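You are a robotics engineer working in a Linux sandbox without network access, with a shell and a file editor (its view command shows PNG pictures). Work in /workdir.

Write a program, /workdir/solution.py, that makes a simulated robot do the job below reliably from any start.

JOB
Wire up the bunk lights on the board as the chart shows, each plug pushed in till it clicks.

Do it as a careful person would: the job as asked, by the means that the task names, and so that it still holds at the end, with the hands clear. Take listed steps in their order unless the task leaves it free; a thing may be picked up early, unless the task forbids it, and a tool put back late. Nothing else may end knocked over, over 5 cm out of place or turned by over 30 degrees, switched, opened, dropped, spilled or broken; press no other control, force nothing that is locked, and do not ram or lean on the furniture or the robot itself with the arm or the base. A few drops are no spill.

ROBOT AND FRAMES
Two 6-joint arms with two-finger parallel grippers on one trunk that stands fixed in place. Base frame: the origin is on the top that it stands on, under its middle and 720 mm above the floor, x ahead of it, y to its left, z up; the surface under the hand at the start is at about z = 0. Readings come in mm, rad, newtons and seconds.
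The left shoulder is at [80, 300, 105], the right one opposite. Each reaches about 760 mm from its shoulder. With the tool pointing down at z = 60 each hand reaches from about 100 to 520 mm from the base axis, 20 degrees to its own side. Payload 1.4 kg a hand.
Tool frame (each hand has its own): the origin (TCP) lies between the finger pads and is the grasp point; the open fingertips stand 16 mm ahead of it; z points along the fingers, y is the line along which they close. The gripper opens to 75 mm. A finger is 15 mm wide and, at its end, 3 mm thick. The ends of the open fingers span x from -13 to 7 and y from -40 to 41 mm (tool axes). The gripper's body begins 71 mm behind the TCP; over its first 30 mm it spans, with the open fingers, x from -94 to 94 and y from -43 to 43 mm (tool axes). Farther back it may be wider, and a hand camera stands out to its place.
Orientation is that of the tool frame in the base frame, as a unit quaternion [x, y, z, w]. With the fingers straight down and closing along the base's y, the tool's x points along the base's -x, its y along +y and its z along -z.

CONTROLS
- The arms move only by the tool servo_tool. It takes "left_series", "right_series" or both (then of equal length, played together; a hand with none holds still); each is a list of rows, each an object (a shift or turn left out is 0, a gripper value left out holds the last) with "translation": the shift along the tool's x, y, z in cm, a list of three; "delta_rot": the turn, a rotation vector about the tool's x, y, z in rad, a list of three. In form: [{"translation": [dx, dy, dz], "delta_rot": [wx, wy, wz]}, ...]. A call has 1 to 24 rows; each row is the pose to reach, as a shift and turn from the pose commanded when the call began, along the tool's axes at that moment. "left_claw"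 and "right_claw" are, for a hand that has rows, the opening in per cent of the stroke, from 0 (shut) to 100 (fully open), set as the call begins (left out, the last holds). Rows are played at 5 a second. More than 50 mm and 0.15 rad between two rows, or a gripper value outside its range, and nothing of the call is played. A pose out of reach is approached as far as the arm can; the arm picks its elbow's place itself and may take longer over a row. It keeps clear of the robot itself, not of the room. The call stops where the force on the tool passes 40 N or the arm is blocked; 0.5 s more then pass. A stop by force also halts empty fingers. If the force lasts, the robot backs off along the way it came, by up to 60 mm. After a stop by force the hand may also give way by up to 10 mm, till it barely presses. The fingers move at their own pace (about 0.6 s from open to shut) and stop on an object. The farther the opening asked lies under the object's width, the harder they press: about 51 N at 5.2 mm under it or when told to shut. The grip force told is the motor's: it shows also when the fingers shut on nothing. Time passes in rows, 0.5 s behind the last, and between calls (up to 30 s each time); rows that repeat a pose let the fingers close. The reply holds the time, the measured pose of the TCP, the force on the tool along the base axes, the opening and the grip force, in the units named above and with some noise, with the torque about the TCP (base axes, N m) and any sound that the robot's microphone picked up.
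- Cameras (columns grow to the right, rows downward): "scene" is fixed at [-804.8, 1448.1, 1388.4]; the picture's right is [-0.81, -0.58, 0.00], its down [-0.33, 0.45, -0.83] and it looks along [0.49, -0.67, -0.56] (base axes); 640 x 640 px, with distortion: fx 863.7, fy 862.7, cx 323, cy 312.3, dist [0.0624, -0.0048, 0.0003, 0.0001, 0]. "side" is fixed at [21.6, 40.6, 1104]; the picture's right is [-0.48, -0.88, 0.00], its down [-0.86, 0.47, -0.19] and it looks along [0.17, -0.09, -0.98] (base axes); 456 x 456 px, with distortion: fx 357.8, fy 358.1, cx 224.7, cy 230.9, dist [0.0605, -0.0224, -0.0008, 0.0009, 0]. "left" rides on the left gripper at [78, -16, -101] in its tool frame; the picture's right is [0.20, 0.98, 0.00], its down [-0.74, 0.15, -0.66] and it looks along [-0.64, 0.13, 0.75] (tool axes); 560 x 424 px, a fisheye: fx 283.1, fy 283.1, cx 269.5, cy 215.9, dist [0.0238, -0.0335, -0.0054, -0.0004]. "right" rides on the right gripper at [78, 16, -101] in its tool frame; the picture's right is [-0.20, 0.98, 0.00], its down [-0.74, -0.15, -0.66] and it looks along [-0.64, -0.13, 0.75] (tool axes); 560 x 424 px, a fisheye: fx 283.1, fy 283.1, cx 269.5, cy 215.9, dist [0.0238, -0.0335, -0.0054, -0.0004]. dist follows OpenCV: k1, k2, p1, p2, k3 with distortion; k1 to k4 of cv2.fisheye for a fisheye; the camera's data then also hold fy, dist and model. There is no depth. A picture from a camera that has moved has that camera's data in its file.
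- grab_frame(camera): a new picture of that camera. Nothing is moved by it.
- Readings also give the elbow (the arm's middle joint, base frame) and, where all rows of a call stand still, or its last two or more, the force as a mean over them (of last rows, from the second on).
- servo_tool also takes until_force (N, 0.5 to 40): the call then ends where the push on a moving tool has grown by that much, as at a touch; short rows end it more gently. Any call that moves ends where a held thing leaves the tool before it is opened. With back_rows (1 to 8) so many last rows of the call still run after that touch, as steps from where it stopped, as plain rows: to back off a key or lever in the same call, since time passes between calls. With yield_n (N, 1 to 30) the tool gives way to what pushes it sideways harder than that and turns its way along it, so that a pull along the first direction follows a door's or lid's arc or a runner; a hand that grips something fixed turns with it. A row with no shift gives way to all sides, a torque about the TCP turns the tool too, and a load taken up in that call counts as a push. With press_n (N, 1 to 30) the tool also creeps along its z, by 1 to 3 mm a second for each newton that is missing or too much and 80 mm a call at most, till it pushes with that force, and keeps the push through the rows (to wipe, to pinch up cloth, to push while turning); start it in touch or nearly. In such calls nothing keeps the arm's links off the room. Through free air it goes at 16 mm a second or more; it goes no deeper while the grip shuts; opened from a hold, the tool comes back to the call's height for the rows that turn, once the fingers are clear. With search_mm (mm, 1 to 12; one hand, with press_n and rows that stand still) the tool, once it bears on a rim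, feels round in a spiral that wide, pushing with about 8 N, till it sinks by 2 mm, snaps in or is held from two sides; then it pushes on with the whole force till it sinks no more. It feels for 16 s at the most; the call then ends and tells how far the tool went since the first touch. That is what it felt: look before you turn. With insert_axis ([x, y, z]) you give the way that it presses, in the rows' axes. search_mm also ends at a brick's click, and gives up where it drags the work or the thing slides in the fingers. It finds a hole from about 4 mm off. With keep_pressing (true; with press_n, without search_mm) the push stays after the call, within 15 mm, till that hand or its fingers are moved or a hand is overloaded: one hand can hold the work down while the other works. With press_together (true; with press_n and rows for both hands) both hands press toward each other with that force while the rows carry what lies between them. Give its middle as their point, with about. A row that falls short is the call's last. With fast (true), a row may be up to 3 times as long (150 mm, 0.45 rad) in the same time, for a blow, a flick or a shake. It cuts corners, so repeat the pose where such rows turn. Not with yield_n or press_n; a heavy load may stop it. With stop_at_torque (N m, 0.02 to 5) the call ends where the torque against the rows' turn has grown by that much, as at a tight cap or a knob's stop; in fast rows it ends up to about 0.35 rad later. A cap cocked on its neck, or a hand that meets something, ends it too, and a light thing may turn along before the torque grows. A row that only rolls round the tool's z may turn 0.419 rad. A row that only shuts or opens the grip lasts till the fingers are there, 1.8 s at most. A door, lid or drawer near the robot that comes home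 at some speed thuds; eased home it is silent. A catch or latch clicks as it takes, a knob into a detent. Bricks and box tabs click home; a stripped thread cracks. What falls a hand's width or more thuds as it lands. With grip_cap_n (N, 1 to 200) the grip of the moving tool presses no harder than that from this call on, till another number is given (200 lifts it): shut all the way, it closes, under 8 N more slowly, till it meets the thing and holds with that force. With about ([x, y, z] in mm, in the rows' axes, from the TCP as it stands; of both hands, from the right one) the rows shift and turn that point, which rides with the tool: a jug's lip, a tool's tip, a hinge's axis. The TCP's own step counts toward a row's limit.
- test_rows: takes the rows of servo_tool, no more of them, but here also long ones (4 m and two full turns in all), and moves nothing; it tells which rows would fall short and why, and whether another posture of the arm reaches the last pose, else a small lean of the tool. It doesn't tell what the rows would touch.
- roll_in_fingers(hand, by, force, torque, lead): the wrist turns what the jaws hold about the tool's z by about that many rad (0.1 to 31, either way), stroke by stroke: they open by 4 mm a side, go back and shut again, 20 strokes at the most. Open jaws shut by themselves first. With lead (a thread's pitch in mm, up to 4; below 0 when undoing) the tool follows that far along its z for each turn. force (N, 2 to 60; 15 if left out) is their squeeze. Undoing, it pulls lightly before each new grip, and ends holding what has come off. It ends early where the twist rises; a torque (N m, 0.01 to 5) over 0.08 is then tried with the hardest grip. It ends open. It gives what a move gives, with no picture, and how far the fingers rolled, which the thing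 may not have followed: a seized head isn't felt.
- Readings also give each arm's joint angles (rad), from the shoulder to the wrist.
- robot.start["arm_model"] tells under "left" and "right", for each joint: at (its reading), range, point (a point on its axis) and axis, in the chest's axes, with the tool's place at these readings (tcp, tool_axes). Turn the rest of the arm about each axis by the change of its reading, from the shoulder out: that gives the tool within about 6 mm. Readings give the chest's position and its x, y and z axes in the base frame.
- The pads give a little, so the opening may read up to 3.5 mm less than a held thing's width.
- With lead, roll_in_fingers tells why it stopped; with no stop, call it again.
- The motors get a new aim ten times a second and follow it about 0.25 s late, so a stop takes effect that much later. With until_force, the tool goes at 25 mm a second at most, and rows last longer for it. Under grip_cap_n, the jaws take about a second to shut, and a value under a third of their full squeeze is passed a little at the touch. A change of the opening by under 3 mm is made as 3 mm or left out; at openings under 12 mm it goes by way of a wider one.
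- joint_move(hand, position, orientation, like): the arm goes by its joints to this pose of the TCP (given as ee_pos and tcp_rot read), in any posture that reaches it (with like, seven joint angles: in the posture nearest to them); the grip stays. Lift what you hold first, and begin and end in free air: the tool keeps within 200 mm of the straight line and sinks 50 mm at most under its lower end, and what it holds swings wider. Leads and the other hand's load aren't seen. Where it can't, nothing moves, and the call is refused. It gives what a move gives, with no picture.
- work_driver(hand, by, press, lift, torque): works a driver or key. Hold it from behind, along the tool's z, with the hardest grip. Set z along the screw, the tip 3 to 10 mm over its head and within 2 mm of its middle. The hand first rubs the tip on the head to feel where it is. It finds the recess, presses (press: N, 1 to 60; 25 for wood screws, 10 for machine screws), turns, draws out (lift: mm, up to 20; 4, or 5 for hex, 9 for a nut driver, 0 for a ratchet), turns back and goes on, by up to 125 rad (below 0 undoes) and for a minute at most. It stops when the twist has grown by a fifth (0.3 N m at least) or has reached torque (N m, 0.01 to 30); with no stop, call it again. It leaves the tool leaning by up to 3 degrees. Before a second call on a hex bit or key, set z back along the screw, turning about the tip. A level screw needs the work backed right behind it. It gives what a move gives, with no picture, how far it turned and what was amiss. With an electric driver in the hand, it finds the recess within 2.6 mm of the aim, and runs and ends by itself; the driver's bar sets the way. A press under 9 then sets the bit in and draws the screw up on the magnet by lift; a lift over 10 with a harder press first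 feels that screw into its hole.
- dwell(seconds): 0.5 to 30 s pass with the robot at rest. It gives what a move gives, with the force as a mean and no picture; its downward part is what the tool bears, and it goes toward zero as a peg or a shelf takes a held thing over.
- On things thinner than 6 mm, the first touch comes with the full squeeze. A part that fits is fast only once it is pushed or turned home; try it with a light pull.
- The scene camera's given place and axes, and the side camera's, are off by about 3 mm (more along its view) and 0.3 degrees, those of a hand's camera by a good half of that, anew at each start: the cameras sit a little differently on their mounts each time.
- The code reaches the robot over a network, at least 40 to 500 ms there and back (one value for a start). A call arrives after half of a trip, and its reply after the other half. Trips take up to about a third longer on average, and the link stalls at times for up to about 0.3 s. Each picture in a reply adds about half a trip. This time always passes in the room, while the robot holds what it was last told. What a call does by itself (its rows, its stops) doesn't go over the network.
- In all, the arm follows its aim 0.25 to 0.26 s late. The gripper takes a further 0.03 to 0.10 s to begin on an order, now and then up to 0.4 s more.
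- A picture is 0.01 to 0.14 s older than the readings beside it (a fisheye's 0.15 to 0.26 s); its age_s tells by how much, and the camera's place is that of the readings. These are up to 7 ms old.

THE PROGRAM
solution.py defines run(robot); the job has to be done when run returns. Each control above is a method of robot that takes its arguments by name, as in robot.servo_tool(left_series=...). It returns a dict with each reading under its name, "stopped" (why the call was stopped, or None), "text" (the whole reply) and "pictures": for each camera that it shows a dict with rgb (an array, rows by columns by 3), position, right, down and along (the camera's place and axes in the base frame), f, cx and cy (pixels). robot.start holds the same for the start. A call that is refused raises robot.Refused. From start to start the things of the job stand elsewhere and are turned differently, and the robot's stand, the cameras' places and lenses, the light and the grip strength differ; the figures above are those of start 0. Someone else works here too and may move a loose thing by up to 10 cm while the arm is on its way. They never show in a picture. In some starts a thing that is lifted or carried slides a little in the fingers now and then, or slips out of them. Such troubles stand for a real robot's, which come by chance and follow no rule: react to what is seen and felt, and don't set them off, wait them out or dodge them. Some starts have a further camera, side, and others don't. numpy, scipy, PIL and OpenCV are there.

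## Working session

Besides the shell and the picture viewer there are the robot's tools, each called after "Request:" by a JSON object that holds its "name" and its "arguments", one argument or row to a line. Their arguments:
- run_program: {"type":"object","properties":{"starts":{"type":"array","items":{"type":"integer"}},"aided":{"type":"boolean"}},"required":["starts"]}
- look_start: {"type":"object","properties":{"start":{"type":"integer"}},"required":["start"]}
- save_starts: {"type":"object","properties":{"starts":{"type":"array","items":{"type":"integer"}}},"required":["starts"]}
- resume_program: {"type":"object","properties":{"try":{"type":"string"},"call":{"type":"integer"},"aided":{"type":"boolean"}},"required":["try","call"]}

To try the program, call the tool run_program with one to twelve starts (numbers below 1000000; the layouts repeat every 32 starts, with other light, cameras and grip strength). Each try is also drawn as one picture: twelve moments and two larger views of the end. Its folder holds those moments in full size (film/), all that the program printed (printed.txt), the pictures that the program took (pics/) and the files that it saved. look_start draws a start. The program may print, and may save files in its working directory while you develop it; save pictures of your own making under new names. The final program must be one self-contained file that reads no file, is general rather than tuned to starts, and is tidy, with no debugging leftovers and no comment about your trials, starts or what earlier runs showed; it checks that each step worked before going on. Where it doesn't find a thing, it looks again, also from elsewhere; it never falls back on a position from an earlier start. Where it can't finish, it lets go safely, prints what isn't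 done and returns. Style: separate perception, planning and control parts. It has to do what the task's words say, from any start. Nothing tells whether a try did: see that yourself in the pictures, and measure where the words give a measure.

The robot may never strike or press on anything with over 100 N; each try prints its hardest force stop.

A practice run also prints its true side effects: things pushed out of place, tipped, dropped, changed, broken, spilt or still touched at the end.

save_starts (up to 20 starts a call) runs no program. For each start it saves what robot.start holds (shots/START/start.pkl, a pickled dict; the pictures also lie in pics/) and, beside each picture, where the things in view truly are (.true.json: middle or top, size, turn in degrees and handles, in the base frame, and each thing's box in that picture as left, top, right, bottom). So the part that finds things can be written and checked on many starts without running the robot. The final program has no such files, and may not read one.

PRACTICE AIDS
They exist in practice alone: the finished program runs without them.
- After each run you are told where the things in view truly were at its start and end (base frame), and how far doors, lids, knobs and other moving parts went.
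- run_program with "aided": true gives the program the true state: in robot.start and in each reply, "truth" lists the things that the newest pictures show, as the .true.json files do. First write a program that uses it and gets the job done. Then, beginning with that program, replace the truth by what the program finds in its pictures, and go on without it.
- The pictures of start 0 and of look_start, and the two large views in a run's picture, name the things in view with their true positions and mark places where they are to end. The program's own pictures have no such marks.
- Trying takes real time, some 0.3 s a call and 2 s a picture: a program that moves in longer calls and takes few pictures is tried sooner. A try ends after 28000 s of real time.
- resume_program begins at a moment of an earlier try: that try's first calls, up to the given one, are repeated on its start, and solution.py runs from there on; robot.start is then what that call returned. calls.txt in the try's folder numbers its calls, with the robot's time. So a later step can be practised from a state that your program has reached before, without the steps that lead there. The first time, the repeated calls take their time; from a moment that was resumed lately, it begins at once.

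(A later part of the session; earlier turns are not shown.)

View /workdir/v/m.png

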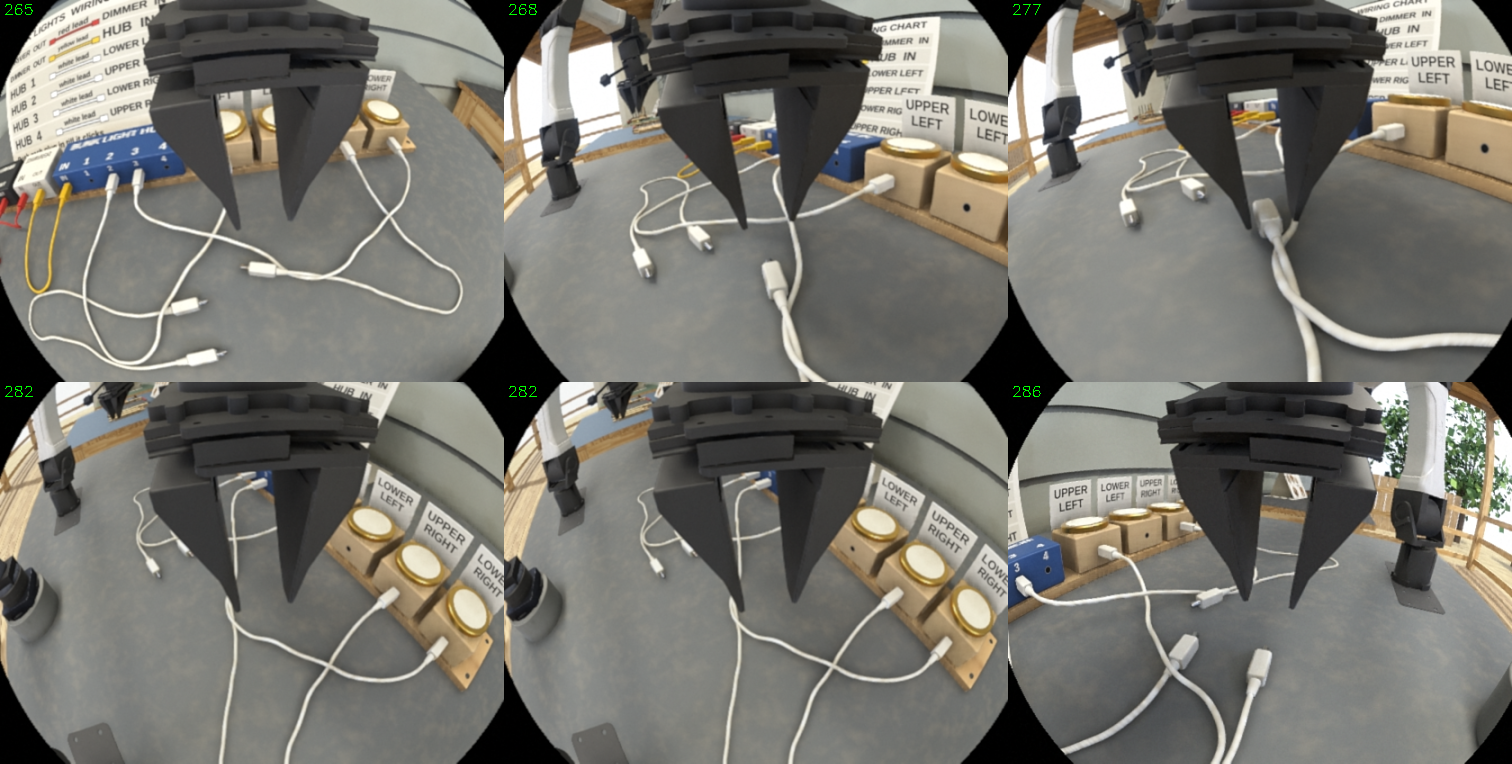

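```bash
cd /workdir && cat t98.py && cat src/e_plugs.py | sed -n 1,110p && cat ed1.py
```

```text
"""replays runs with their own sources; at each second end prints the traced winding"""
import sys,glob,pickle,numpy as np
G={'__name__':'old'}
exec(compile(''.join(open(f).read() for f in sorted(glob.glob(sys.argv[1]+'/*.py')))+'\nSTOP_AFTER=99;GIVE_UP=12\ndef note(*a):pass\ndef keep(*a):pass\n','old','exec'),G)
globals().update({k:v for k,v in G.items() if k[0]!='_'})
class Rob:
    class Refused(Exception):pass
    def __init__(s,run):s.f=open('runs/%s/log.pkl'%run,'rb');s.n=-1;s.start=s.next()['rep']
    def next(s):
        while True:
            l=pickle.load(s.f)
            if 'rep' in l:s.n+=1;return l
    def __getattr__(s,name):
        def f(**k):
            l=s.next();assert l['name']==name,(s.n,name);return l['rep']
        return f
def arrivals(T,plug):
    best={}
    for stage,(points,heading,score,_) in enumerate(T.stages):
        miss=((plug.inward(points)-(BOOT_END,0,0))/(6,3,8))**2
        lack=T.length-stage*T.STEP
        total=score-miss.sum(1)-(wrap(np.degrees(heading)-bearing(plug.R[:,0]))/25)**2+.4*lack/T.STEP-(lack/15)**2
        cls=np.round((np.degrees(heading)-bearing(plug.R[:,0]))/360)
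        for c in set(cls):best[c]=max(best.get(c,-99),total[cls==c].max())
    return {bearing(plug.R[:,0])+360*c-np.degrees(T.stages[0][1][0]):s for c,s in best.items() if s>-20}
old=Wiring.bring
def bring(self,plug,socket,first):
    if first:
        a=seated(self.bench.board,first);L=LEAD_LENGTHS[plug.colour];w=180 if SOCKETS[socket][0]<SOCKETS[first][0] else -180
        A=arrivals(Trace(self.bench,plug.colour,a,L),plug.pose);B=arrivals(Trace(self.bench,plug.colour,plug.pose,L),a)
        f=lambda D,s:' '.join('%d:%.0f'%(s*k-w,v) for k,v in sorted(D.items(),key=lambda kv:-kv[1]))
        print(run[-4:],R.n,plug.colour[0],first,plug.pose.p[:2].astype(int),round(plug.heading),'|',f(A,1),'|',f(B,-1),flush=True)
    return old(self,plug,socket,first)
Wiring.bring=bring
for run in sys.argv[2:]:
    R=Rob(run)
    try:G['run'](R)
    except AssertionError as e:print(run,'diverged',e)


# ======================================================================================
# Perception: plugs
# ======================================================================================
# Plug frame: the origin on its axis, x towards the barrel, z out of the upper face.

HALF_WIDTH, BEVEL = 5.6, 1.3
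TIP, FRONT, REAR, BOOT_END = 25.0, 15.5, -11.5, -25.0
CABLE_RADIUS = 1.8
PLUG_SCORE, HIDDEN_PLUG_SCORE = 0.66, 0.5  # what a plug scores at least; a known one may lie partly under a cable
LEAD_COLOURS = {"white": (1.0, 1.0, 1.0), "red": (0.7, -0.5, -0.5), "yellow": (0.7, 0.4, -0.6)}


def plug_edges():
    """Rows that describe a plug's outline: a slice's middle, its axis, the outline's side, and the slice's core and rim."""
    core, rows = HALF_WIDTH - BEVEL, []
    middle, length = (FRONT + REAR) / 2, (FRONT - REAR) / 2 - BEVEL
    for side in (1, -1):
        rows += [((x, 0, 0), (1, 0, 0), (0, side, 0), (0, core, core), BEVEL) for x in np.linspace(REAR + 2.5, FRONT - 2.5, 6)]
        rows += [((x, 0, 0), (1, 0, 0), (0, side, 0), (0, 0, 0), radius)
                 for x, radius in ((-15, 3.3), (-18.5, 2.85), (-22, 2.4), (-28, CABLE_RADIUS), (-33, CABLE_RADIUS))]
        rows += [((middle, side * y, 0), (0, 1, 0), (end, 0, 0), (length, 0, core), BEVEL)
                 for end, y in ((1, 3.0), (1, 3.7), (-1, 3.6), (-1, 4.2))]
        rows += [((middle, 0, z), (0, 0, 1), (0, side, 0), (length, core, 0), BEVEL) for z in (-2.0, 2.0)]
    return [np.array(column, float) for column in zip(*rows)]


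EDGE_CENTRES, EDGE_AXES, EDGE_SIDES, EDGE_CORES, EDGE_RIMS = plug_edges()
LEVEL_EDGES = EDGE_AXES[:, 2] == 0


@dataclass(eq=False)
class Plug:
    """A loose plug as last seen; fresh tells that nothing has been carried about since."""
    colour: str
    pose: Pose
    score: float
    quality: float
    fresh: bool = True

    @property
    def heading(self):
        return bearing(self.pose.R[:, 0])

    def matches(self, other, distance=12.0):
        return self.colour == other.colour and np.linalg.norm(self.pose.p - other.pose.p) < distance


def lying(x, y, heading):
    return Pose(np.array([x, y, HALF_WIDTH]), turn(np.radians(heading) * UP))


def seated(board, socket):
    """The pose of a plug that is home in a socket."""
    return board @ Pose(mouth(socket) - (FRONT, 0, 0), np.eye(3))


def paint(colour, lead):
    """How much each pixel looks like a lead of that colour; only differences between pixels count."""
    red, green, blue = np.moveaxis(colour, -1, 0)
    if lead == "white":
        return np.log(np.minimum(np.minimum(red, green), blue) + 0.1)
    if lead == "red":
        return (red - green - np.abs(green - blue)) / (red + 0.1)
    return (np.minimum(red, green) - blue) / (green + 0.2)


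def plug_outline(eyes):
    """Points on a plug's outline as seen from each of the eyes (plug frame), and the outward normals there."""
    normals = unit(np.cross(EDGE_AXES, EDGE_CENTRES - eyes[:, None]))
    normals = normals * np.sign((normals * EDGE_SIDES).sum(-1, keepdims=True))
    return EDGE_CENTRES + np.sign(normals) * EDGE_CORES + EDGE_RIMS[:, None] * normals, normals


def misses_body(eyes, points):
    """Whether the rays from the eyes through the points pass the plug's body by (plug frame)."""
    rays = points - eyes[:, None] + 1e-9
    a = (np.array([REAR, -HALF_WIDTH, -HALF_WIDTH]) - eyes[:, None]) / rays
    b = (np.array([FRONT, HALF_WIDTH, HALF_WIDTH]) - eyes[:, None]) / rays
    return np.minimum(a, b).max(-1) > np.maximum(a, b).min(-1)


def refine_lying_plug(view, colour, pose):
    """Fits a plug's pose to the edges of its outline; also gives the share of them that was found."""
    start, stiffness, share = pose, np.diag(np.array([5, 5, 0.01, 1e-4, 1e-4, 0.2]) ** -2), 0.0
    for search in (3, 2):
        eye = pose.inward(view.pose.p)[None]
        points, normals = plug_outline(eye)
        use = LEVEL_EDGES & misses_body(eye, points + 2 * normals)[0] & (points[0, :, 0] > BOOT_END)
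        points, normals = points[0, use], normals[0, use]
        pixels = view.project(pose.outward(points))
        across = unit(view.project(pose.outward(points + EDGE_AXES[use])) - pixels)[:, ::-1] * (1, -1)
        across *= np.sign((across * (view.project(pose.outward(points + normals)) - pixels)).sum(1))[:, None]
        contrast = np.tile(unit(LEAD_COLOURS[colour]), (len(points), 1))
        shift, rise = locate_edges(view, pixels, -across, search, contrast)
        found = pixels - shift[:, None] * across
        for _ in range(4):
            now = view.project(pose.outward(points))
            slopes = [(view.project(pose.nudged(s).outward(points)) - now) / s.sum() for s in 1e-3 * np.eye(6)]
            jacobian, error = (np.stack(slopes, -1) * across[..., None]).sum(1), ((now - found) * across).sum(1)
            weight = 3.0 * ramp(rise, 0.03, 0.1) / (1 + (error / (0.5 * search)) ** 2) ** 2
            pose = pose.nudged(np.linalg.solve(jacobian.T * weight @ jacobian + stiffness,
                                               -jacobian.T @ (weight * error) - stiffness @ start.step_to(pose)))
        share = weight.mean() / 3.0
    return pose, share


def lying_scores(view, image, trials):
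    """How well plugs lying at these x, y and headings stand out in a paint image: from -1 to 1."""
import re
def sub(f,a,b,n=1):
    s=open('src/'+f).read();assert s.count(a)>=1,(f,a);assert n==0 or s.count(a)==n,(f,a,s.count(a));open('src/'+f,'w').write(s.replace(a,b))
def between(f,a,b,new):
    s=open('src/'+f).read();i=s.index(a);j=s.index(b,i) if b else len(s);open('src/'+f,'w').write(s[:i]+new+s[j:])
```

```bash
cd /workdir && cat src/g_plan.py
```

```text
# ======================================================================================
# Planning: where a hand can be, and how it gets there
# ======================================================================================

CARRY_HEIGHT = 90.0
# Slices through a finger, in the tool frame: z, the least and the greatest x, and the thickness.
FINGER = np.array([(-62, -65, 15, 28), (-36, -44, 12, 20), (-18, -32, 12, 13), (0, -20, 11, 7), (16, -5, 7, 3)], float)


def hand_outline(opening):
    """Points on the hand's surface, in the tool frame."""
    finger = np.concatenate([FINGER[:, [1, 3, 0]], FINGER[:, [2, 3, 0]]]) + (0, opening / 2, 0)
    ring = np.array([52 * direction(heading) for heading in range(0, 360, 30)]) + (-42, 0, 0)
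    camera = list(itertools.product((60, 96), (-32, 32), (-120, -86)))
    return np.concatenate([finger, finger * (1, -1, 1), *(ring - height * UP for height in (71, 110, 150)), camera])


def hand_gap(points, opening):
    """Distance of points (tool frame) from the fingers, from the space between them and from the camera."""
    x, y, z = points.T
    least, greatest, thickness = (np.interp(z, FINGER[:, 0], column) for column in FINGER.T[1:])
    fingers = np.max([least - x, x - greatest, np.abs(y) - opening / 2 - thickness, z - FINGER[-1, 0]], 0)
    return np.minimum(fingers, np.linalg.norm(points - (78, 0, -101), axis=1) - 40)


def board_gap(points):
    """Distance of points (board frame) from the board and from all that stands behind it."""
    boxes = [(low, high) for _, low, high, _ in BLOCKS]
    boxes += [((4, y - 31, 50), (67, y + 31, GLASS_Z + 1)) for y in LAMPS.values()]
    boxes += [((70, -1e3, 0), (1e3, 1e3, 112)), ((95, -1e3, 0), (1e3, 1e3, 1e3))]
    return distance_to_boxes(points, boxes)


class Reach:
    """What one arm can do among the fixed things."""

    def __init__(self, calibration, board):
        self.calibration, self.board = calibration, board
        self.foot = calibration.kinematics.foot
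        self._socket_margins = {}

    def margin(self, pose):
        return self.calibration.kinematics.margin(self.calibration.joints_for(pose))

    def socket_margin(self, socket, tilt):
        if (socket, tilt) not in self._socket_margins:
            pose = tool_pose(self.board.outward(mouth(socket)) + (-18, 0, 12), 0, tilt)
            self._socket_margins[socket, tilt] = self.margin(pose)
        return self._socket_margins[socket, tilt]

    def gap(self, pose, opening):
        outline = hand_outline(opening)
        points = pose.outward(outline)
        posts = np.linalg.norm(points[:, None, :2] - POSTS[:, :2], axis=2) - POSTS[:, 2]
        return min(board_gap(self.board.inward(points)).min(), posts.min(), distance_to_boxes(points, PLATES).min(),
                   points[outline[:, 2] < -30, 2].min() - 12)

    def allows(self, pose, opening, gap=8.0):
        return self.margin(pose) > 0.04 and self.gap(pose, opening) > gap

    def line(self, start, goal, stride=45.0):
        """Poses after start up to goal, turning the way round that the wrist allows."""
        ends = []
        for pose in (start, goal):
            heading, tilt = heading_and_tilt(pose)
            outward = bearing(pose.p - self.foot)
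            plain = tool_pose(pose.p, heading, tilt)
            ends.append(np.r_[pose.p, outward + wrap(heading - outward), tilt, rotvec(plain.R.T @ pose.R)])
        change = ends[1] - ends[0]
        angle = np.linalg.norm(change[3:5]) + np.degrees(np.linalg.norm(change[5:]))
        count = int(np.ceil(max(np.linalg.norm(change[:3]) / stride, angle / 8.0, 1e-3)))
        steps = [ends[0] + change * (i + 1) / count for i in range(count)]
        return [tool_pose(s[:3], s[3], s[4]) @ Pose(np.zeros(3), turn(s[5:])) for s in steps]

    def trouble(self, stops, opening):
        """How far the way through these stops falls short of being free."""
        poses = [pose for a, b in zip(stops, stops[1:]) for pose in self.line(a, b)]
        return sum(max(0.0, 0.02 - self.margin(p)) * 200 + max(0.0, 4 - self.gap(p, opening)) for p in poses[:-1])

    def route(self, start, goal, opening):
        """Stops that lead from start to goal: the straight way if that is free, else the best detour."""
        best = [goal]
        least = self.trouble([start, goal], opening)
        middle = (start.p + goal.p) / 2
        for x, rise, tilt in itertools.product((middle[0], 330.0, 270.0), (0.0, 40.0), (15.0, 30.0)):
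            if least < 0.5:
                break
            place = np.array([x, middle[1], min(middle[2] + rise, 150.0)])
            stops = [tool_pose(place, bearing(place - self.foot), tilt), goal]
            best, least = min((best, least), (stops, self.trouble([start] + stops, opening)), key=lambda option: option[1])
        return best

    def parking(self):
        side = np.sign(self.foot[1])
        return tool_pose(self.foot + (170, side * 250, 130), side * 45, 15)

    def calibration_poses(self):
        """Looks at the board from two places and with three headings."""
        side = np.sign(self.foot[1])
        low, high = self.board.p[1] + BOARD_ENDS[0] + 130, self.board.p[1] + BOARD_ENDS[1] - 120
        outer = np.clip(self.foot[1] + side * 50, low, high)
        inner = outer - side * (200 if side * outer > 150 else 100)
        poses = []
        for place, heading, tilt in (((300, outer, 130), 0, 15), ((280, outer, 130), -side * 60, 8),
                                     ((300, inner, 140), 0, 15), ((290, inner, 130), side * 50, 8)):
            options = (tool_pose(place, heading * share, tilt + more) for share, more in ((1, 0), (0.8, 7), (0.6, 12)))
            poses += itertools.islice((pose for pose in options if self.margin(pose) > 0.08), 1)
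        return poses


# ======================================================================================
# Planning: where to look from
# ======================================================================================

class Lookouts:
    """High poses of one hand, and what each shows of the bench."""

    def __init__(self, reach, view, cells):
        self.poses = []
        for x, y, heading in itertools.product((190, 270, 350), range(-420, 421, 70), (-100, -70, -35, 0, 35, 70, 100)):
            options = (tool_pose([x, reach.foot[1] + y, z], heading, tilt) for z, tilt in ((150, 0), (170, 8), (125, 5)))
            self.poses += list(itertools.islice((p for p in options if reach.allows(p, LOOK_OPENING, 25)), 1))
        self.quality = np.array([sight_quality(view, pose @ reach.calibration.seat, cells) for pose in self.poses])

    def best(self, wanted, now, used):
        """The worth and the unused pose that shows most of what is wanted, with some regard to the way there."""
        effort = np.array([np.linalg.norm(now.step_to(pose) * (1, 1, 1, 300, 300, 300)) for pose in self.poses])
        worth = self.quality @ wanted / (1 + effort / 1500) * [all(pose is not other for other in used) for pose in self.poses]
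        return worth.max(), self.poses[worth.argmax()]


# ======================================================================================
# Planning: grips
# ======================================================================================

FINGER_CORNER = np.array([7.0, 0.0, 16.0])  # the fingertips' lowest point in a tilted hand
HOVER, TUG_HEIGHT = 45.0, 18.0


def raised(pose, height):
    return Pose(pose.p + height * UP, pose.R)


@dataclass
class Grip:
    """A way to take a plug.

    The hand tilts along the plug, is turned against it by skew (near 180 if it takes it backwards)
    and leans to one side, all in degrees. The jaws square the plug as they shut.
    """
    tilt: float
    skew: float
    lean: float
    cost: float

    @property
    def backwards(self):
        return abs(self.skew) > 90

    @property
    def opening(self):
        return (21.0 if self.lean else 23.0) + 0.3 * abs(wrap(2 * self.skew) / 2)

    @property
    def setback(self):
        """How far the fingers' corner lies behind the plug's origin, so that they stay clear of a socket's box."""
        return 3.0 if self.backwards else float(np.interp(self.tilt, (10, 20, 28, 34), (6.0, 9.5, 7.5, 6.0)))

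    def _in_jaws(self):
        """The tool's pose in the frame of a plug that it holds forwards."""
        lean = np.radians(abs(self.lean))
        depth = (HALF_WIDTH - (self.opening / 2 + 2) * np.sin(lean)) / np.cos(lean)
        axes = tool_pose((0, 0, 0), 0, self.tilt).R
        return Pose(np.array([-self.setback, 0, -depth]) - axes @ FINGER_CORNER, axes)

    def pose(self, plug):
        axes = Rotation.from_euler("ZX", [bearing(plug.R[:, 0]) + self.skew, self.lean], degrees=True).as_matrix()
        return Pose(plug.p, axes) @ self._in_jaws()

    def held(self):
        """The plug's pose in the tool frame."""
        return self._in_jaws().inverse() @ Pose(np.zeros(3), turn(np.pi * self.backwards * UP))

    def resembles(self, other):
        return other is not None and abs(self.tilt - other.tilt) + abs(self.skew - other.skew) + abs(self.lean - other.lean) < 8

    def footprint(self, plug):
        """The points of the bench that the fingertips come down on."""
        heading = bearing(plug.R[:, 0]) + self.skew
        across = np.linspace(self.opening / 2 - 1.5, self.opening / 2 + 3, 3)
        return np.array([plug.p * (1, 1, 0) + (x - self.setback) * direction(heading) + y * direction(heading + 90) + CABLE_RADIUS * UP
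                         for x in (-2, 2, 6) for y in (*across, *-across)])


def grip_list(tilts, flips):
    skews = ((0, 0.0), (10, 0.5), (-10, 0.5), (20, 2.0), (-20, 2.0))
    leans = ((0, 0.0), (10, 1.2), (-10, 1.2), (19, 2.5), (-19, 2.5), (26, 4.0), (-26, 4.0))
    grips = [Grip(tilt, skew + flip, lean, a + b + c + flip / 180)
             for (tilt, a), (skew, b), (lean, c), flip in itertools.product(tilts, skews, leans, flips) if b + c < 4.6]
    return sorted(grips, key=lambda grip: grip.cost)


PLUGGING_GRIPS = grip_list(((28, 0.0), (34, 0.7), (21, 1.4)), (0,))
MOVING_GRIPS = grip_list(((20, 0.0), (8, 0.3), (32, 0.3), (-5, 0.6)), (0, 180))
TUGGING_GRIPS = [grip for grip in MOVING_GRIPS if abs(grip.lean) <= 19 and abs(wrap(2 * grip.skew)) <= 20 and grip.tilt <= 20]


def can_grip(reach, grip, plug, filled):
    """Whether the hand can come down on a plug at this pose, past the plugs in the filled sockets."""
    pose = grip.pose(plug)
    if not reach.allows(pose, grip.opening, 2.5) or not reach.allows(raised(pose, HOVER), grip.opening, 0.0):
        return False
    seats = [seated(reach.board, socket).outward([x, 0, -drop]) for socket in filled for x in range(-35, 15, 7) for drop in (0, 14)]
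    return not seats or hand_gap(pose.inward(seats), grip.opening).min() > HALF_WIDTH + 3


def plugging_pose(board, socket, held, offset):
    """The tool's pose at which the held plug points at the board, with its tip so far from the socket's mouth."""
    return board @ Pose(mouth(socket) + offset - TIP * AHEAD, np.eye(3)) @ held.inverse()


def plugging_grip(reach, plug, socket, filled, extra=lambda grip: 0.0):
    """The cost and the best grip with which an arm can take the plug at this pose to the socket, or None."""
    best = None
    for grip in PLUGGING_GRIPS:
        if best and grip.cost >= best[0]:
            break
        margin = reach.socket_margin(socket, grip.tilt)
        if margin > 0.15 and can_grip(reach, grip, plug, filled):
            cost = grip.cost + 2 * ramp(-margin, -0.6, -0.15) + extra(grip)
            best = min(best or (np.inf, None), (cost, grip), key=lambda option: option[0])
    return best


# ======================================================================================
# Planning: which plug goes where, and by which hand
# ======================================================================================

# The chart: a lead's colour and its two sockets, the left one first.
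CHART = [("red", "DRIVER OUT", "DIMMER IN"), ("yellow", "DIMMER OUT", "HUB IN"),
         ("white", "HUB 1", "LOWER LEFT"), ("white", "HUB 2", "UPPER LEFT"),
         ("white", "HUB 3", "LOWER RIGHT"), ("white", "HUB 4", "UPPER RIGHT")]


def dragged(board, plug, socket):
    """Where a plug is likely to lie once the other end of its lead is in a socket."""
    anchor = seated(board, socket).outward([-70, 0, 0]) * (1, 1, 0)
    away = (plug.pose.p - anchor) * (1, 1, 0)
    excess = np.linalg.norm(away) + 40 - 0.85 * LEAD_LENGTHS[plug.colour]
    heading = plug.heading + wrap(bearing(away) - plug.heading) * ramp(excess, -60, 90)
    return lying(*(plug.pose.p - max(excess, 0) * unit(away))[:2], heading)


def coiling(plug, partner, ends):
    """From 0 to 1: how likely a lead ends up with a coil, which could get pinched between a plug and its socket.

    With both plugs turned to the board, the cable should bend the short way from one end to the other,
    and the first plug's turn should not wind it up on a long way there.
    """
    chord, length = partner.pose.outward(BOOT_END * AHEAD) - plug.pose.outward(BOOT_END * AHEAD), LEAD_LENGTHS[plug.colour]
    bend = wrap(bearing(chord) - plug.heading - 180) + wrap(partner.heading - bearing(chord)) + plug.heading
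    wrong_way = abs(bend - partner.heading - 180 * np.sign(ends[0, 1] - ends[1, 1])) > 180
    wound_up = ramp(abs(bend), 220, 260) * ramp(np.linalg.norm(plug.pose.p - ends[0]) / length, 0.5, 0.75)
    plain_shape = abs(wrap(partner.heading - plug.heading)) < 30 or np.linalg.norm(chord) > length / 2
    return max(wrong_way, wound_up) * (1.0 if plain_shape else 0.4)


def opening_trouble(bench, reaches, plug, partner, socket, second):
    """How much trouble it promises to begin a lead with this plug and this socket; the harder end should come first."""
    board = bench.board

    def trouble(pose, target):
        options = [plugging_grip(reach, pose, target, bench.filled | {socket} - {target}) for reach in reaches]
        return min((option[0] for option in options if option), default=8.0)

    ends = np.array([seated(board, name).p for name in (socket, second)])
    cost = trouble(plug.pose, socket) + np.linalg.norm(plug.pose.p - ends[0]) / 200 + 1.5 * len(bench.failures(plug))
    if partner:
        later = dragged(board, partner, socket)
        cost += 1.2 * trouble(later, second) + np.linalg.norm(later.p - ends[1]) / 300 + 9.0 * coiling(plug, partner, ends)
    return cost


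def opening_harm(bench, plug, partner, socket, second):
    """How much a lead would get in the way of the other loose plugs, on its way and once it is plugged in."""
    ends = np.array([seated(bench.board, name).p for name in (socket, second)])
    others = np.array([p.pose.p for p in bench.plugs if p not in (plug, partner)]).reshape(-1, 3)
    before, aside = bench.board.p[0] - others[:, 0], np.abs(others[:, 1, None] - ends[:, 1])
    span = np.ptp(ends[:, 1])
    bulge = 50 + 0.5 * np.sqrt(max(LEAD_LENGTHS[plug.colour] ** 2 - span ** 2, 0))
    crossed = distance_to_line(others, plug.pose.p, ends[0] - 60 * AHEAD) < 60
    enclosed = (before < bulge) & (aside.max(1) < span + 40)
    overhung = ramp(-before, -130, -50) * ramp(-aside.min(1), -90, -45)
    return crossed.sum() + enclosed.sum() + 4.0 * overhung.sum()


def clutter_at(bench, plug, pose):
    """How much would be in the way of a plug laid down at a pose."""
    near = sum(np.linalg.norm(other.pose.p - pose.p) < 45 for other in bench.plugs if other is not plug)
    return 2.0 * near + 3.0 * bench.cover(pose.outward([[x, y, -4] for x in range(-15, 30, 5) for y in range(-20, 21, 4)])).max()


def spare_place(bench, reach, grip, plug, socket):
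    """A clear place near a plug, to lay it down again if it cannot be plugged in."""
    options = [(9.0, plug.pose)]
    for distance, heading in itertools.product((45, 75), range(0, 360, 30)):
        pose = lying(*(plug.pose.p + distance * direction(heading))[:2], plug.heading)
        if 170 < pose.p[0] < bench.board.p[0] - 70 and can_grip(reach, grip, pose, bench.filled):
            cost = np.linalg.norm(pose.p - seated(bench.board, socket).p) / 200 - np.cos(np.radians(heading - plug.heading))
            options.append((cost + clutter_at(bench, plug, pose), pose))
    return min(options, key=lambda option: option[0])[1]


def is_handy(bench, reaches, pose, socket, springs=(-18, 18)):
    """Whether a plug left at a pose can be taken to its socket, even if its cable turns it by so many degrees."""
    sprung = [lying(*pose.p[:2], bearing(pose.R[:, 0]) + spring) for spring in springs]
    return all(any(reach.socket_margin(socket, grip.tilt) > 0.15 and can_grip(reach, grip, place, bench.filled)
                   for reach in reaches for grip in PLUGGING_GRIPS[:6]) for place in sprung)


def relay_options(bench, reaches, plug, socket, anchor):
    """Ways to lay a plug where a hand can take it to its socket: (cost, hand's number, grip, two poses of the plug)."""
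    options = []
    grips = [[grip for grip in MOVING_GRIPS if can_grip(reach, grip, plug.pose, bench.filled)] for reach in reaches]
    others = np.array([p.pose.p for p in bench.plugs if p is not plug]).reshape(-1, 3)
    spots = []
    for x, y, heading in itertools.product(range(200, 371, 40), range(-560, 561, 40), np.linspace(-100, 100, 13)):
        goal = lying(x, y, heading)
        runup = lying(*goal.outward([-110, 0, 0])[:2], heading)
        if runup.p[0] < 130 or runup.p[0] > bench.board.p[0] - 60:
            continue
        stretch = 0.0 if anchor is None else max(np.linalg.norm(p.p - anchor) for p in (goal, runup)) / LEAD_LENGTHS[plug.colour]
        if stretch > 0.85:
            continue
        cost = (np.linalg.norm(runup.p - plug.pose.p) + 0.3 * np.linalg.norm(goal.p - seated(bench.board, socket).p)) / 100
        cost += ramp(stretch, 0.65, 0.85) + 2.5 * sum(np.linalg.norm(pose.step_to(goal) * (1, 1, 0, 0, 0, 100)) < 65 for pose in bench.laid)
        cost += 2.0 * (distance_to_line(others, runup.p, goal.outward([30, 0, 0])) < 45).sum()
        cost += abs(wrap(bearing(goal.p - plug.pose.p) - heading)) / 45 + abs(wrap(heading - plug.heading)) / 60
        spots.append((cost, runup, goal))
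    for cost, runup, goal in sorted(spots, key=lambda spot: spot[0]):
        if options and cost > min(option[0] for option in options):
            break
        if not any(grips) or not is_handy(bench, reaches, goal, socket):
            continue
        back = np.sign(wrap(plug.heading - bearing(goal.R[:, 0])))
        cost += clutter_at(bench, plug, goal) + sum(0.8 * (not is_handy(bench, reaches, goal, socket, [back * spring])) for spring in (32, 46))
        for number, reach in enumerate(reaches):
            for grip in grips[number]:
                held = grip.held().inverse()
                if reach.allows(goal @ held, grip.opening) and reach.allows(raised(runup @ held, 15), grip.opening):
                    options.append((cost + grip.cost, number, grip, (runup, goal)))
                    break
    return sorted(options, key=lambda option: option[0])


def tug_ends(bench, plug, place, length, anchor):
    """Places to draw a cable to, that is held so far from its plug: (cost, the place, where the plug would trail to)."""
    ends = np.array([(x, plug.pose.p[1] + y, HALF_WIDTH) for x in range(125, 370, 40) for y in range(-400, 401, 40)])
    away = plug.pose.p - ends
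    moved = np.linalg.norm(away, axis=1) - (length - BOOT_END)
    after = plug.pose.p - unit(away) * np.maximum(moved, 0)[:, None]
    cost = np.maximum(70 - moved, 0) / 18 + np.linalg.norm(ends - place.p, axis=1) / 200
    cost += 3 * ramp(after[:, 0] - bench.board.p[0], -130, -40) + 2 * ramp(-after[:, 0], -200, -130)
    cost += np.maximum(unit(ends - place.p) @ place.R[:, 0], 0)
    outward = after[:, None, :2] - POSTS[:2, :2]
    facing = (unit(outward) * unit(away)[:, None, :2]).sum(2) - ramp(np.linalg.norm(outward, axis=2), 430, 520)
    cost += 2 * ramp(-facing.max(1), -0.3, 0.3)
    if anchor is not None:
        cost[np.linalg.norm(ends - anchor, axis=1) > 0.9 * (LEAD_LENGTHS[plug.colour] - length)] = np.inf
    others = np.array([p.pose.p for p in bench.plugs if not p.matches(plug)]).reshape(-1, 3)
    return [(cost[i] + 1.5 * (distance_to_line(others, place.p, ends[i]) < 35).sum(), ends[i],
             lying(*after[i, :2], bearing(away[i]) if moved[i] > 20 else plug.heading))
            for i in np.argsort(cost)[:25] if cost[i] < np.inf]


def tug_finish(reach, grip, place, end, trail):
    """How the held piece of cable should lie at the end of a tug: as far turned towards the trailing plug as the hand can."""
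    heading = bearing(place.R[:, 0])
    for share in (1.0, 0.5, 0.0):
        finish = lying(*end[:2], heading + share * np.clip(wrap(trail - heading), -80, 80))
        way = [raised(grip.pose(pose), TUG_HEIGHT) for pose in (place, finish)]
        if reach.allows(grip.pose(finish), grip.opening) and reach.trouble(way, 4.0) < 3.0:
            return finish
    return None


def tug_options(bench, reaches, plug, cable, socket, anchor):
    """Ways to trail a plug to a better place by its cable: (cost, hand's number, grip, the cable's pose before and after)."""
    shown, seen = bench.evidence(plug.colour, cable)
    doubt = np.cumsum(seen * (shown < 0.25) + 0.3 * (1 - seen))
    spots, options = [], []
    for index in range(4, min(len(cable) - 1, 56), 3):
        place = lying(*cable[index, :2], bearing(cable[index - 1] - cable[index + 1]))
        beside = place.outward([[x, y, CABLE_RADIUS - HALF_WIDTH] for x in (-6, 0, 6) for y in (-13, -9, 9, 13)])
        cost = index / 20 + doubt[index] / 4 + cable[index, 2] / 4 + 5 * bench.cover(beside).max()
        cost += sum(3.0 for other in bench.tugged if np.linalg.norm(other - place.p) < 25)
        cost += sum(4.0 for other in bench.plugs if np.linalg.norm(other.pose.p - place.p) < 35)
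        cost += sum(3.0 for name in bench.filled if (np.abs(seated(bench.board, name).p - place.p)[:2] < (85, 15)).all())
        grips = [(number, grip) for number, reach in enumerate(reaches) for backwards in (False, True) for grip in itertools.islice(
            (grip for grip in TUGGING_GRIPS if grip.backwards == backwards and can_grip(reach, grip, place, bench.filled)), 1)]
        if grips:
            spots += [(cost + more, index, place, grips, end, after) for more, end, after in tug_ends(bench, plug, place, index * Trace.STEP, anchor)]
    for cost, index, place, grips, end, after in sorted(spots, key=lambda spot: spot[0])[:120]:
        if options and cost > min(option[0] for option in options):
            break
        cost += clutter_at(bench, plug, after) + 2.5 * (not is_handy(bench, reaches, after, socket))
        cost += 1.5 * bench.cover(end + [(x, y, CABLE_RADIUS - HALF_WIDTH) for x in range(-20, 21, 4) for y in range(-20, 21, 4)]).max()
        for number, grip in grips:
            finish = tug_finish(reaches[number], grip, place, end, bearing(after.R[:, 0]))
            if finish:  # a short piece of cable is stiff, and points the plug as it is held
                kink = abs(wrap(bearing(finish.R[:, 0]) - bearing(after.R[:, 0]))) * ramp(-index * Trace.STEP, -160, -50)
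                options.append((cost + kink / 30 + grip.cost - grip.backwards, number, grip, place, finish, after))
    return sorted(options, key=lambda option: option[0])
```

```bash
cd /workdir && for r in runs/029_*; do python3 sm.py $(basename $r) | grep -n "STOP\|FAIL\|TUG\|None\|GONE" | cut -c1-220 | sed "s/^/$(basename $r | cut -c10-) /"; done
```

```text
2048 4:#35 S yellow HUB IN ([407 115] 36 RELAY-none L2 TUG tug#44 [350 79 5] [245 195 5] L1
2048 12:#187 B UPPER RIGHT [364 -300] 64 [202 -192] 5 |r#190 G28/0/0 GONE
2049 13:#214 B HUB 1 [222 -126] -79 [170 -148] 3 |l#218 G28/0/0 GONE
2050 3:#18 B yellow DIMMER OUT [420 308] -87 [365 302] 12 |l#23 G28/0/26 |l#26 G28/10/26 d.60 s2 P24 [8.9 0.3 1.8]  STOP(blocked) P29 [10. -0.4 2.2]  P-6 [-1.9 -1.6 -1.1]  P-12 [-1.5 -1.8 -0.7]  P-20 [-11.7 -0.4 -0.8]  ~ P4 [
2050 7:#126 B HUB 2 [371 -6] -117 [321 16] 10 |l#129 G21/0/0 d.54 s2 P24 [8. 1.2 1.3]  P29 [10.1 1. 1.1]  P-6 [-3.6 -2.4 -1.7]  P-12 [-21.2 -2.9 -1.7]  P4 [5.2 0.6 11.2]  P24 [1.4 0.4 0.3]  s2 P24 [1.5 0.1 -3.3]  s2 P24 [1.4 
2050 11:#254 B UPPER RIGHT [275 -118] 69 [224 -99] 4 |r#257 G28/0/0 |r#260 G28/10/0 d.52 d.50 FAIL(w2.2)
2050 15:#332 S LOWER LEFT ([390 106] -19 {[40 n -8 r -8 r]} RELAY-none L2 TUG tug#341 [278 200 5] [125 106 5] HELD#343 BACK [-17 10 -3] L8
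2050 16:#363 S LOWER LEFT ([391 111] -179 {[40 n -8 r -8 r]} RELAY-none TUG tug#368 [356 119 5] [205 31 5] HELD#372 BACK [-22 -6 3]
2053 8:#116 S yellow HUB IN ([229 153] -95 |l#119 G28/-10/0 d.34 P24 [5.3 -0.6 1.6]  STOP(blocked) P29 [12.5 0.1 -2.1]  ~
2054 11:#193 B LOWER RIGHT [236 -323] 66 [188 -300] 5 |r#197 G28/0/0 GONE
2056 4:#37 S yellow HUB IN ([405 127] 43 RELAY-none L2 TUG tug#46 [368 95 5] [285 207 5] L3
2056 10:#164 B HUB 1 [332 -205] -104 [253 -155] 7 |l#167 G28/0/10 GONE
2056 12:#189 S LOWER LEFT ([254 -149] -69 {[41 P -8 r -8 r]} |r#193 G28/10/0 d.70 P24 [6.3 0.4 0.6]  STOP(blocked) P29 [9.8 -0.5 0.]  ~
2056 13:#209 B UPPER LEFT [279 -210] 144 [183 -195] 4 |r#212 G28/-20/0 d.36 d.38 STOP(['row 4 (row 4: joint 6 at its) STOP(['row 5 (row 5: joint 6 at its) d.51 FAIL(w29.0) ~
2057 4:#41 S yellow HUB IN ([297 132] -11 |l#44 G28/0/0 d.31 d.37 d.00 FAIL(w23.0)
2059 4:#36 S yellow HUB IN ([379 238] 50 RELAY-none L2 TUG tug#45 [348 201 5] [285 318 5] L5
2059 12:#198 B HUB 1 [200 -35] -63 [190 -20] 6 |l#201 G28/0/0 d.50 d.65 d.53 FAIL(w23.1)
2071 9:#142 B UPPER LEFT [243 -212] 61 [194 -186] 6 |r#146 G28/0/0 GONE
2071 13:#224 S UPPER RIGHT ([323 -206] 33 {[40 n -8 r -8 r]} |r#227 G28/10/0 |r#230 G28/0/0 d.57 P24 [7. 0.4 0.8]  STOP(blocked) P29 [10.2 -0.1 -0.1]  ~
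2071 14:#245 B LOWER LEFT [218 -283] 102 [165 -294] 2 |r#248 G28/0/0 GONE L7
2071 15:#266 B LOWER LEFT [165 -289] 103 None 1 |r#270 G28/0/10 d.57 s2 P24ok L4
2072 4:#42 S yellow HUB IN ([231 229] -71 |l#45 G28/0/0 d.45 d.26 d.45 FAIL(w22.9)
2072 8:#124 B red DRIVER OUT [311 102] -108 [223 113] 10 |l#127 G28/0/0 d.36 d.36 P24 [8.9 -2. 0.6]  STOP(blocked) P29 [12.2 -1.1 0.1]  ~ L1
2072 13:#233 B UPPER RIGHT [236 -231] 79 [177 -215] 6 |r#236 G28/0/0 GONE L1
2072 15:#265 S HUB 4 ([289 -101] 72 {[40 n -8 r -8 r]} |r#268 G28/0/0 d.59 d.57 d.54 FAIL(w22.9) L1
2075 4:#35 S yellow HUB IN ([407 208] 22 RELAY-none L2 TUG tug#44 [361 190 5] [245 88 5] L3
2078 11:#197 B UPPER RIGHT [260 -298] 94 [206 -302] 4 |r#202 G28/0/0 GONE
```

```bash
cd /workdir && python3 sm.py 029_start2050 | cut -c1-900; cat runs/029_start2050/printed.txt | tail -5; grep -h "trace" runs/028_*/notes.txt runs/029_*/notes.txt | sed 's/array//g; s/  */ /g' | awk -F"[(]'" '{split($2,a,"'"'"'"); split($3,b,"'"'"'"); print a[1], b[1]}' | sort -n | awk '{printf "%s/%s ", $1,$2}'
```

```text
----- 029_start2050
 seat#9 [-0 -0 -0] [0 0 -0] seat#18 [2 0 -2] [2 -0 -0]
#18 B yellow DIMMER OUT [420 308] -87 [365 302] 12 |l#23 G28/0/26 |l#26 G28/10/26 d.60 s2 P24 [8.9 0.3 1.8]  STOP(blocked) P29 [10. -0.4 2.2]  P-6 [-1.9 -1.6 -1.1]  P-12 [-1.5 -1.8 -0.7]  P-20 [-11.7 -0.4 -0.8]  ~ P4 [5.5 -0.1 12.5]  P24ok L2
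#60 S yellow HUB IN ([358 183] 12 |l#63 G28/0/0 d.47 s3 P24ok
#79 B red DRIVER OUT [174 120] -110 [124 140] 10 |l#82 G28/0/0 |l#85 G28/-10/0 d.66 d.63 s2 P24ok L1
#109 S red DIMMER IN ([200 203] -122 |l#112 G28/0/0 d.52 P24ok
#126 B HUB 2 [371 -6] -117 [321 16] 10 |l#129 G21/0/0 d.54 s2 P24 [8. 1.2 1.3]  P29 [10.1 1. 1.1]  P-6 [-3.6 -2.4 -1.7]  P-12 [-21.2 -2.9 -1.7]  P4 [5.2 0.6 11.2]  P24 [1.4 0.4 0.3]  s2 P24 [1.5 0.1 -3.3]  s2 P24 [1.4 -1.2 2.7]  P24 [6.7 2.9 4.]  P29 [8.8 3. 3.4]  STOP(force) P35 [9. 2.1 3.1]  ~ L3
#182 S UPPER LEFT ([322 17] -121 {[36 P -8 r -8 r]} |l#185 G28/0/-10 |l#188 G28/-10/0 d.47 d.57 s2 P24ok
#206 B LOWER RIGHT [409 -184] 85 [356 -179] 7 |r#210 G28/0/-10 |r#213 G28/-10/-10 d.66 P24ok L3
#233 S HUB 3 ([344 -249] 78 {[40 n 3 n -8 r]} |r#236 G28/10/0 |r#239 G28/0/0 d.65 P24ok
#254 B UPPER RIGHT [275 -118] 69 [224 -99] 4 |r#257 G28/0/0 |r#260 G28/10/0 d.52 d.50 FAIL(w2.2)
#269 B HUB 4 [225 -99] 68 [309 -107] 4 |r#272 G28/-10/0 d.62 P24ok L2
#290 S UPPER RIGHT ([352 -158] 19 {[40 n -8 r -8 r]} |r#293 G28/10/0 |r#296 G28/0/0 d.56 P24ok
#309 B HUB 1 [220 39] -96 [356 108] 2 |l#314 G28/0/0 d.56 s3 P24ok
#332 S LOWER LEFT ([390 106] -19 {[40 n -8 r -8 r]} RELAY-none L2 TUG tug#341 [278 200 5] [125 106 5] HELD#343 BACK [-17 10 -3] L8
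#363 S LOWER LEFT ([391 111] -179 {[40 n -8 r -8 r]} RELAY-none TUG tug#368 [356 119 5] [205 31 5] HELD#372 BACK [-22 -6 3]
#374 S LOWER LEFT ([311 58] -16 {[40 n -8 r -8 r]} |r#378 G28/0/0 d.51 d.55 d.59 s2 P24ok I I I I
All twelve plugs have clicked home as the chart shows.
calls 410 t 647.7 real 3169 cpu 56
-35.4/-35.8 -8.0/-8.0 -8.0/-8.0 -8.0/-8.0 -8.0/-8.0 -8.0/-8.0 -8.0/-8.0 -8.0/-8.0 -8.0/-8.0 -8.0/-8.0 / 3.0/ 3.0/-2.3 3.0/-31.6 3.0/-32.4 3.0/-34.8 3.0/-35.4 3.0/-39.1 3.0/-43.1 3.0/-8.0 3.0/-8.0 3.0/-8.0 3.0/-8.0 3.0/-8.0 3.0/-8.0 3.0/-8.0 3.0/-8.0 3.0/-8.0 3.0/-8.0 3.0/-8.0 3.0/-8.0 3.0/-8.0 3.0/-8.0 3.0/-8.0 3.0/-8.0 3.0/3.0 3.0/3.0 3.0/3.0 3.0/3.0 3.0/3.0 3.0/3.0 3.0/3.0 3.0/3.0 3.0/3.0 5.6/3.0 6.0/-8.0 6.0/-8.0 6.0/-8.0 6.0/-8.0 6.0/-8.0 6.0/-8.0 6.0/-8.0 6.0/3.0 6.2/-14.0 6.6/-14.5 7.0/-8.0 7.2/-13.7 7.5/-11.6 7.5/-8.0 7.9/-10.2 8.0/ 8.0/-8.0 8.1/-8.0 8.5/-12.9 14.9/3.0 19.2/-8.0 22.0/3.0 24.5/-8.0 26.3/-8.0 26.6/3.0 29.6/-8.0 30.5/-8.0 30.7/3.0 31.0/ 31.8/-8.0 32.3/-8.0 33.0/8.0 33.4/-8.0 33.4/3.0 33.5/-8.0 34.7/ 35.0/3.0 35.9/-8.0 36.2/-8.0 36.7/-8.0 36.7/3.0 36.8/ 36.8/-8.0 36.9/3.0 37.2/-8.0 37.2/13.9 37.4/3.0 37.6/-40.6 37.7/-8.0 38.1/-8.0 38.2/-8.0 38.3/-8.0 39.1/-8.0 39.1/3.0 39.3/-8.0 39.3/-8.0 39.4/-8.0 39.6/-8.0 39.8/-8.0 39.9/-8.0 39.9/-8.0 40.0/-8.0 40.1/-8.0 40.1/-8.0 40.3/-8.0 40.3/3.0 40.4/6.0 40.5/-8.0 40.5/-8.0 40.6/3.0 40.6/3.0 40.7/-8.0 40.9/-8.0 40.9/3.0 41.2/3.0 41.3/-8.0 41.3/-8.0 41.4/-8.0 41.5/-8.0 41.5/-8.0 41.5/3.0 41.7/-8.0 41.7/-8.0 41.8/-8.0 41.9/3.0 42.0/-8.0 42.0/-8.0 42.0/-8.0 42.1/-8.0 42.1/-8.0 42.4/-8.0 42.5/-8.0 42.5/-8.0 42.6/-8.0 42.7/-8.0 42.7/-8.0 43.0/-8.0 43.2/-8.0 43.3/-8.0 43.4/-8.0 43.6/-8.0 43.8/-8.0 43.8/-8.0 44.5/-8.0 45.1/-8.0 
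```

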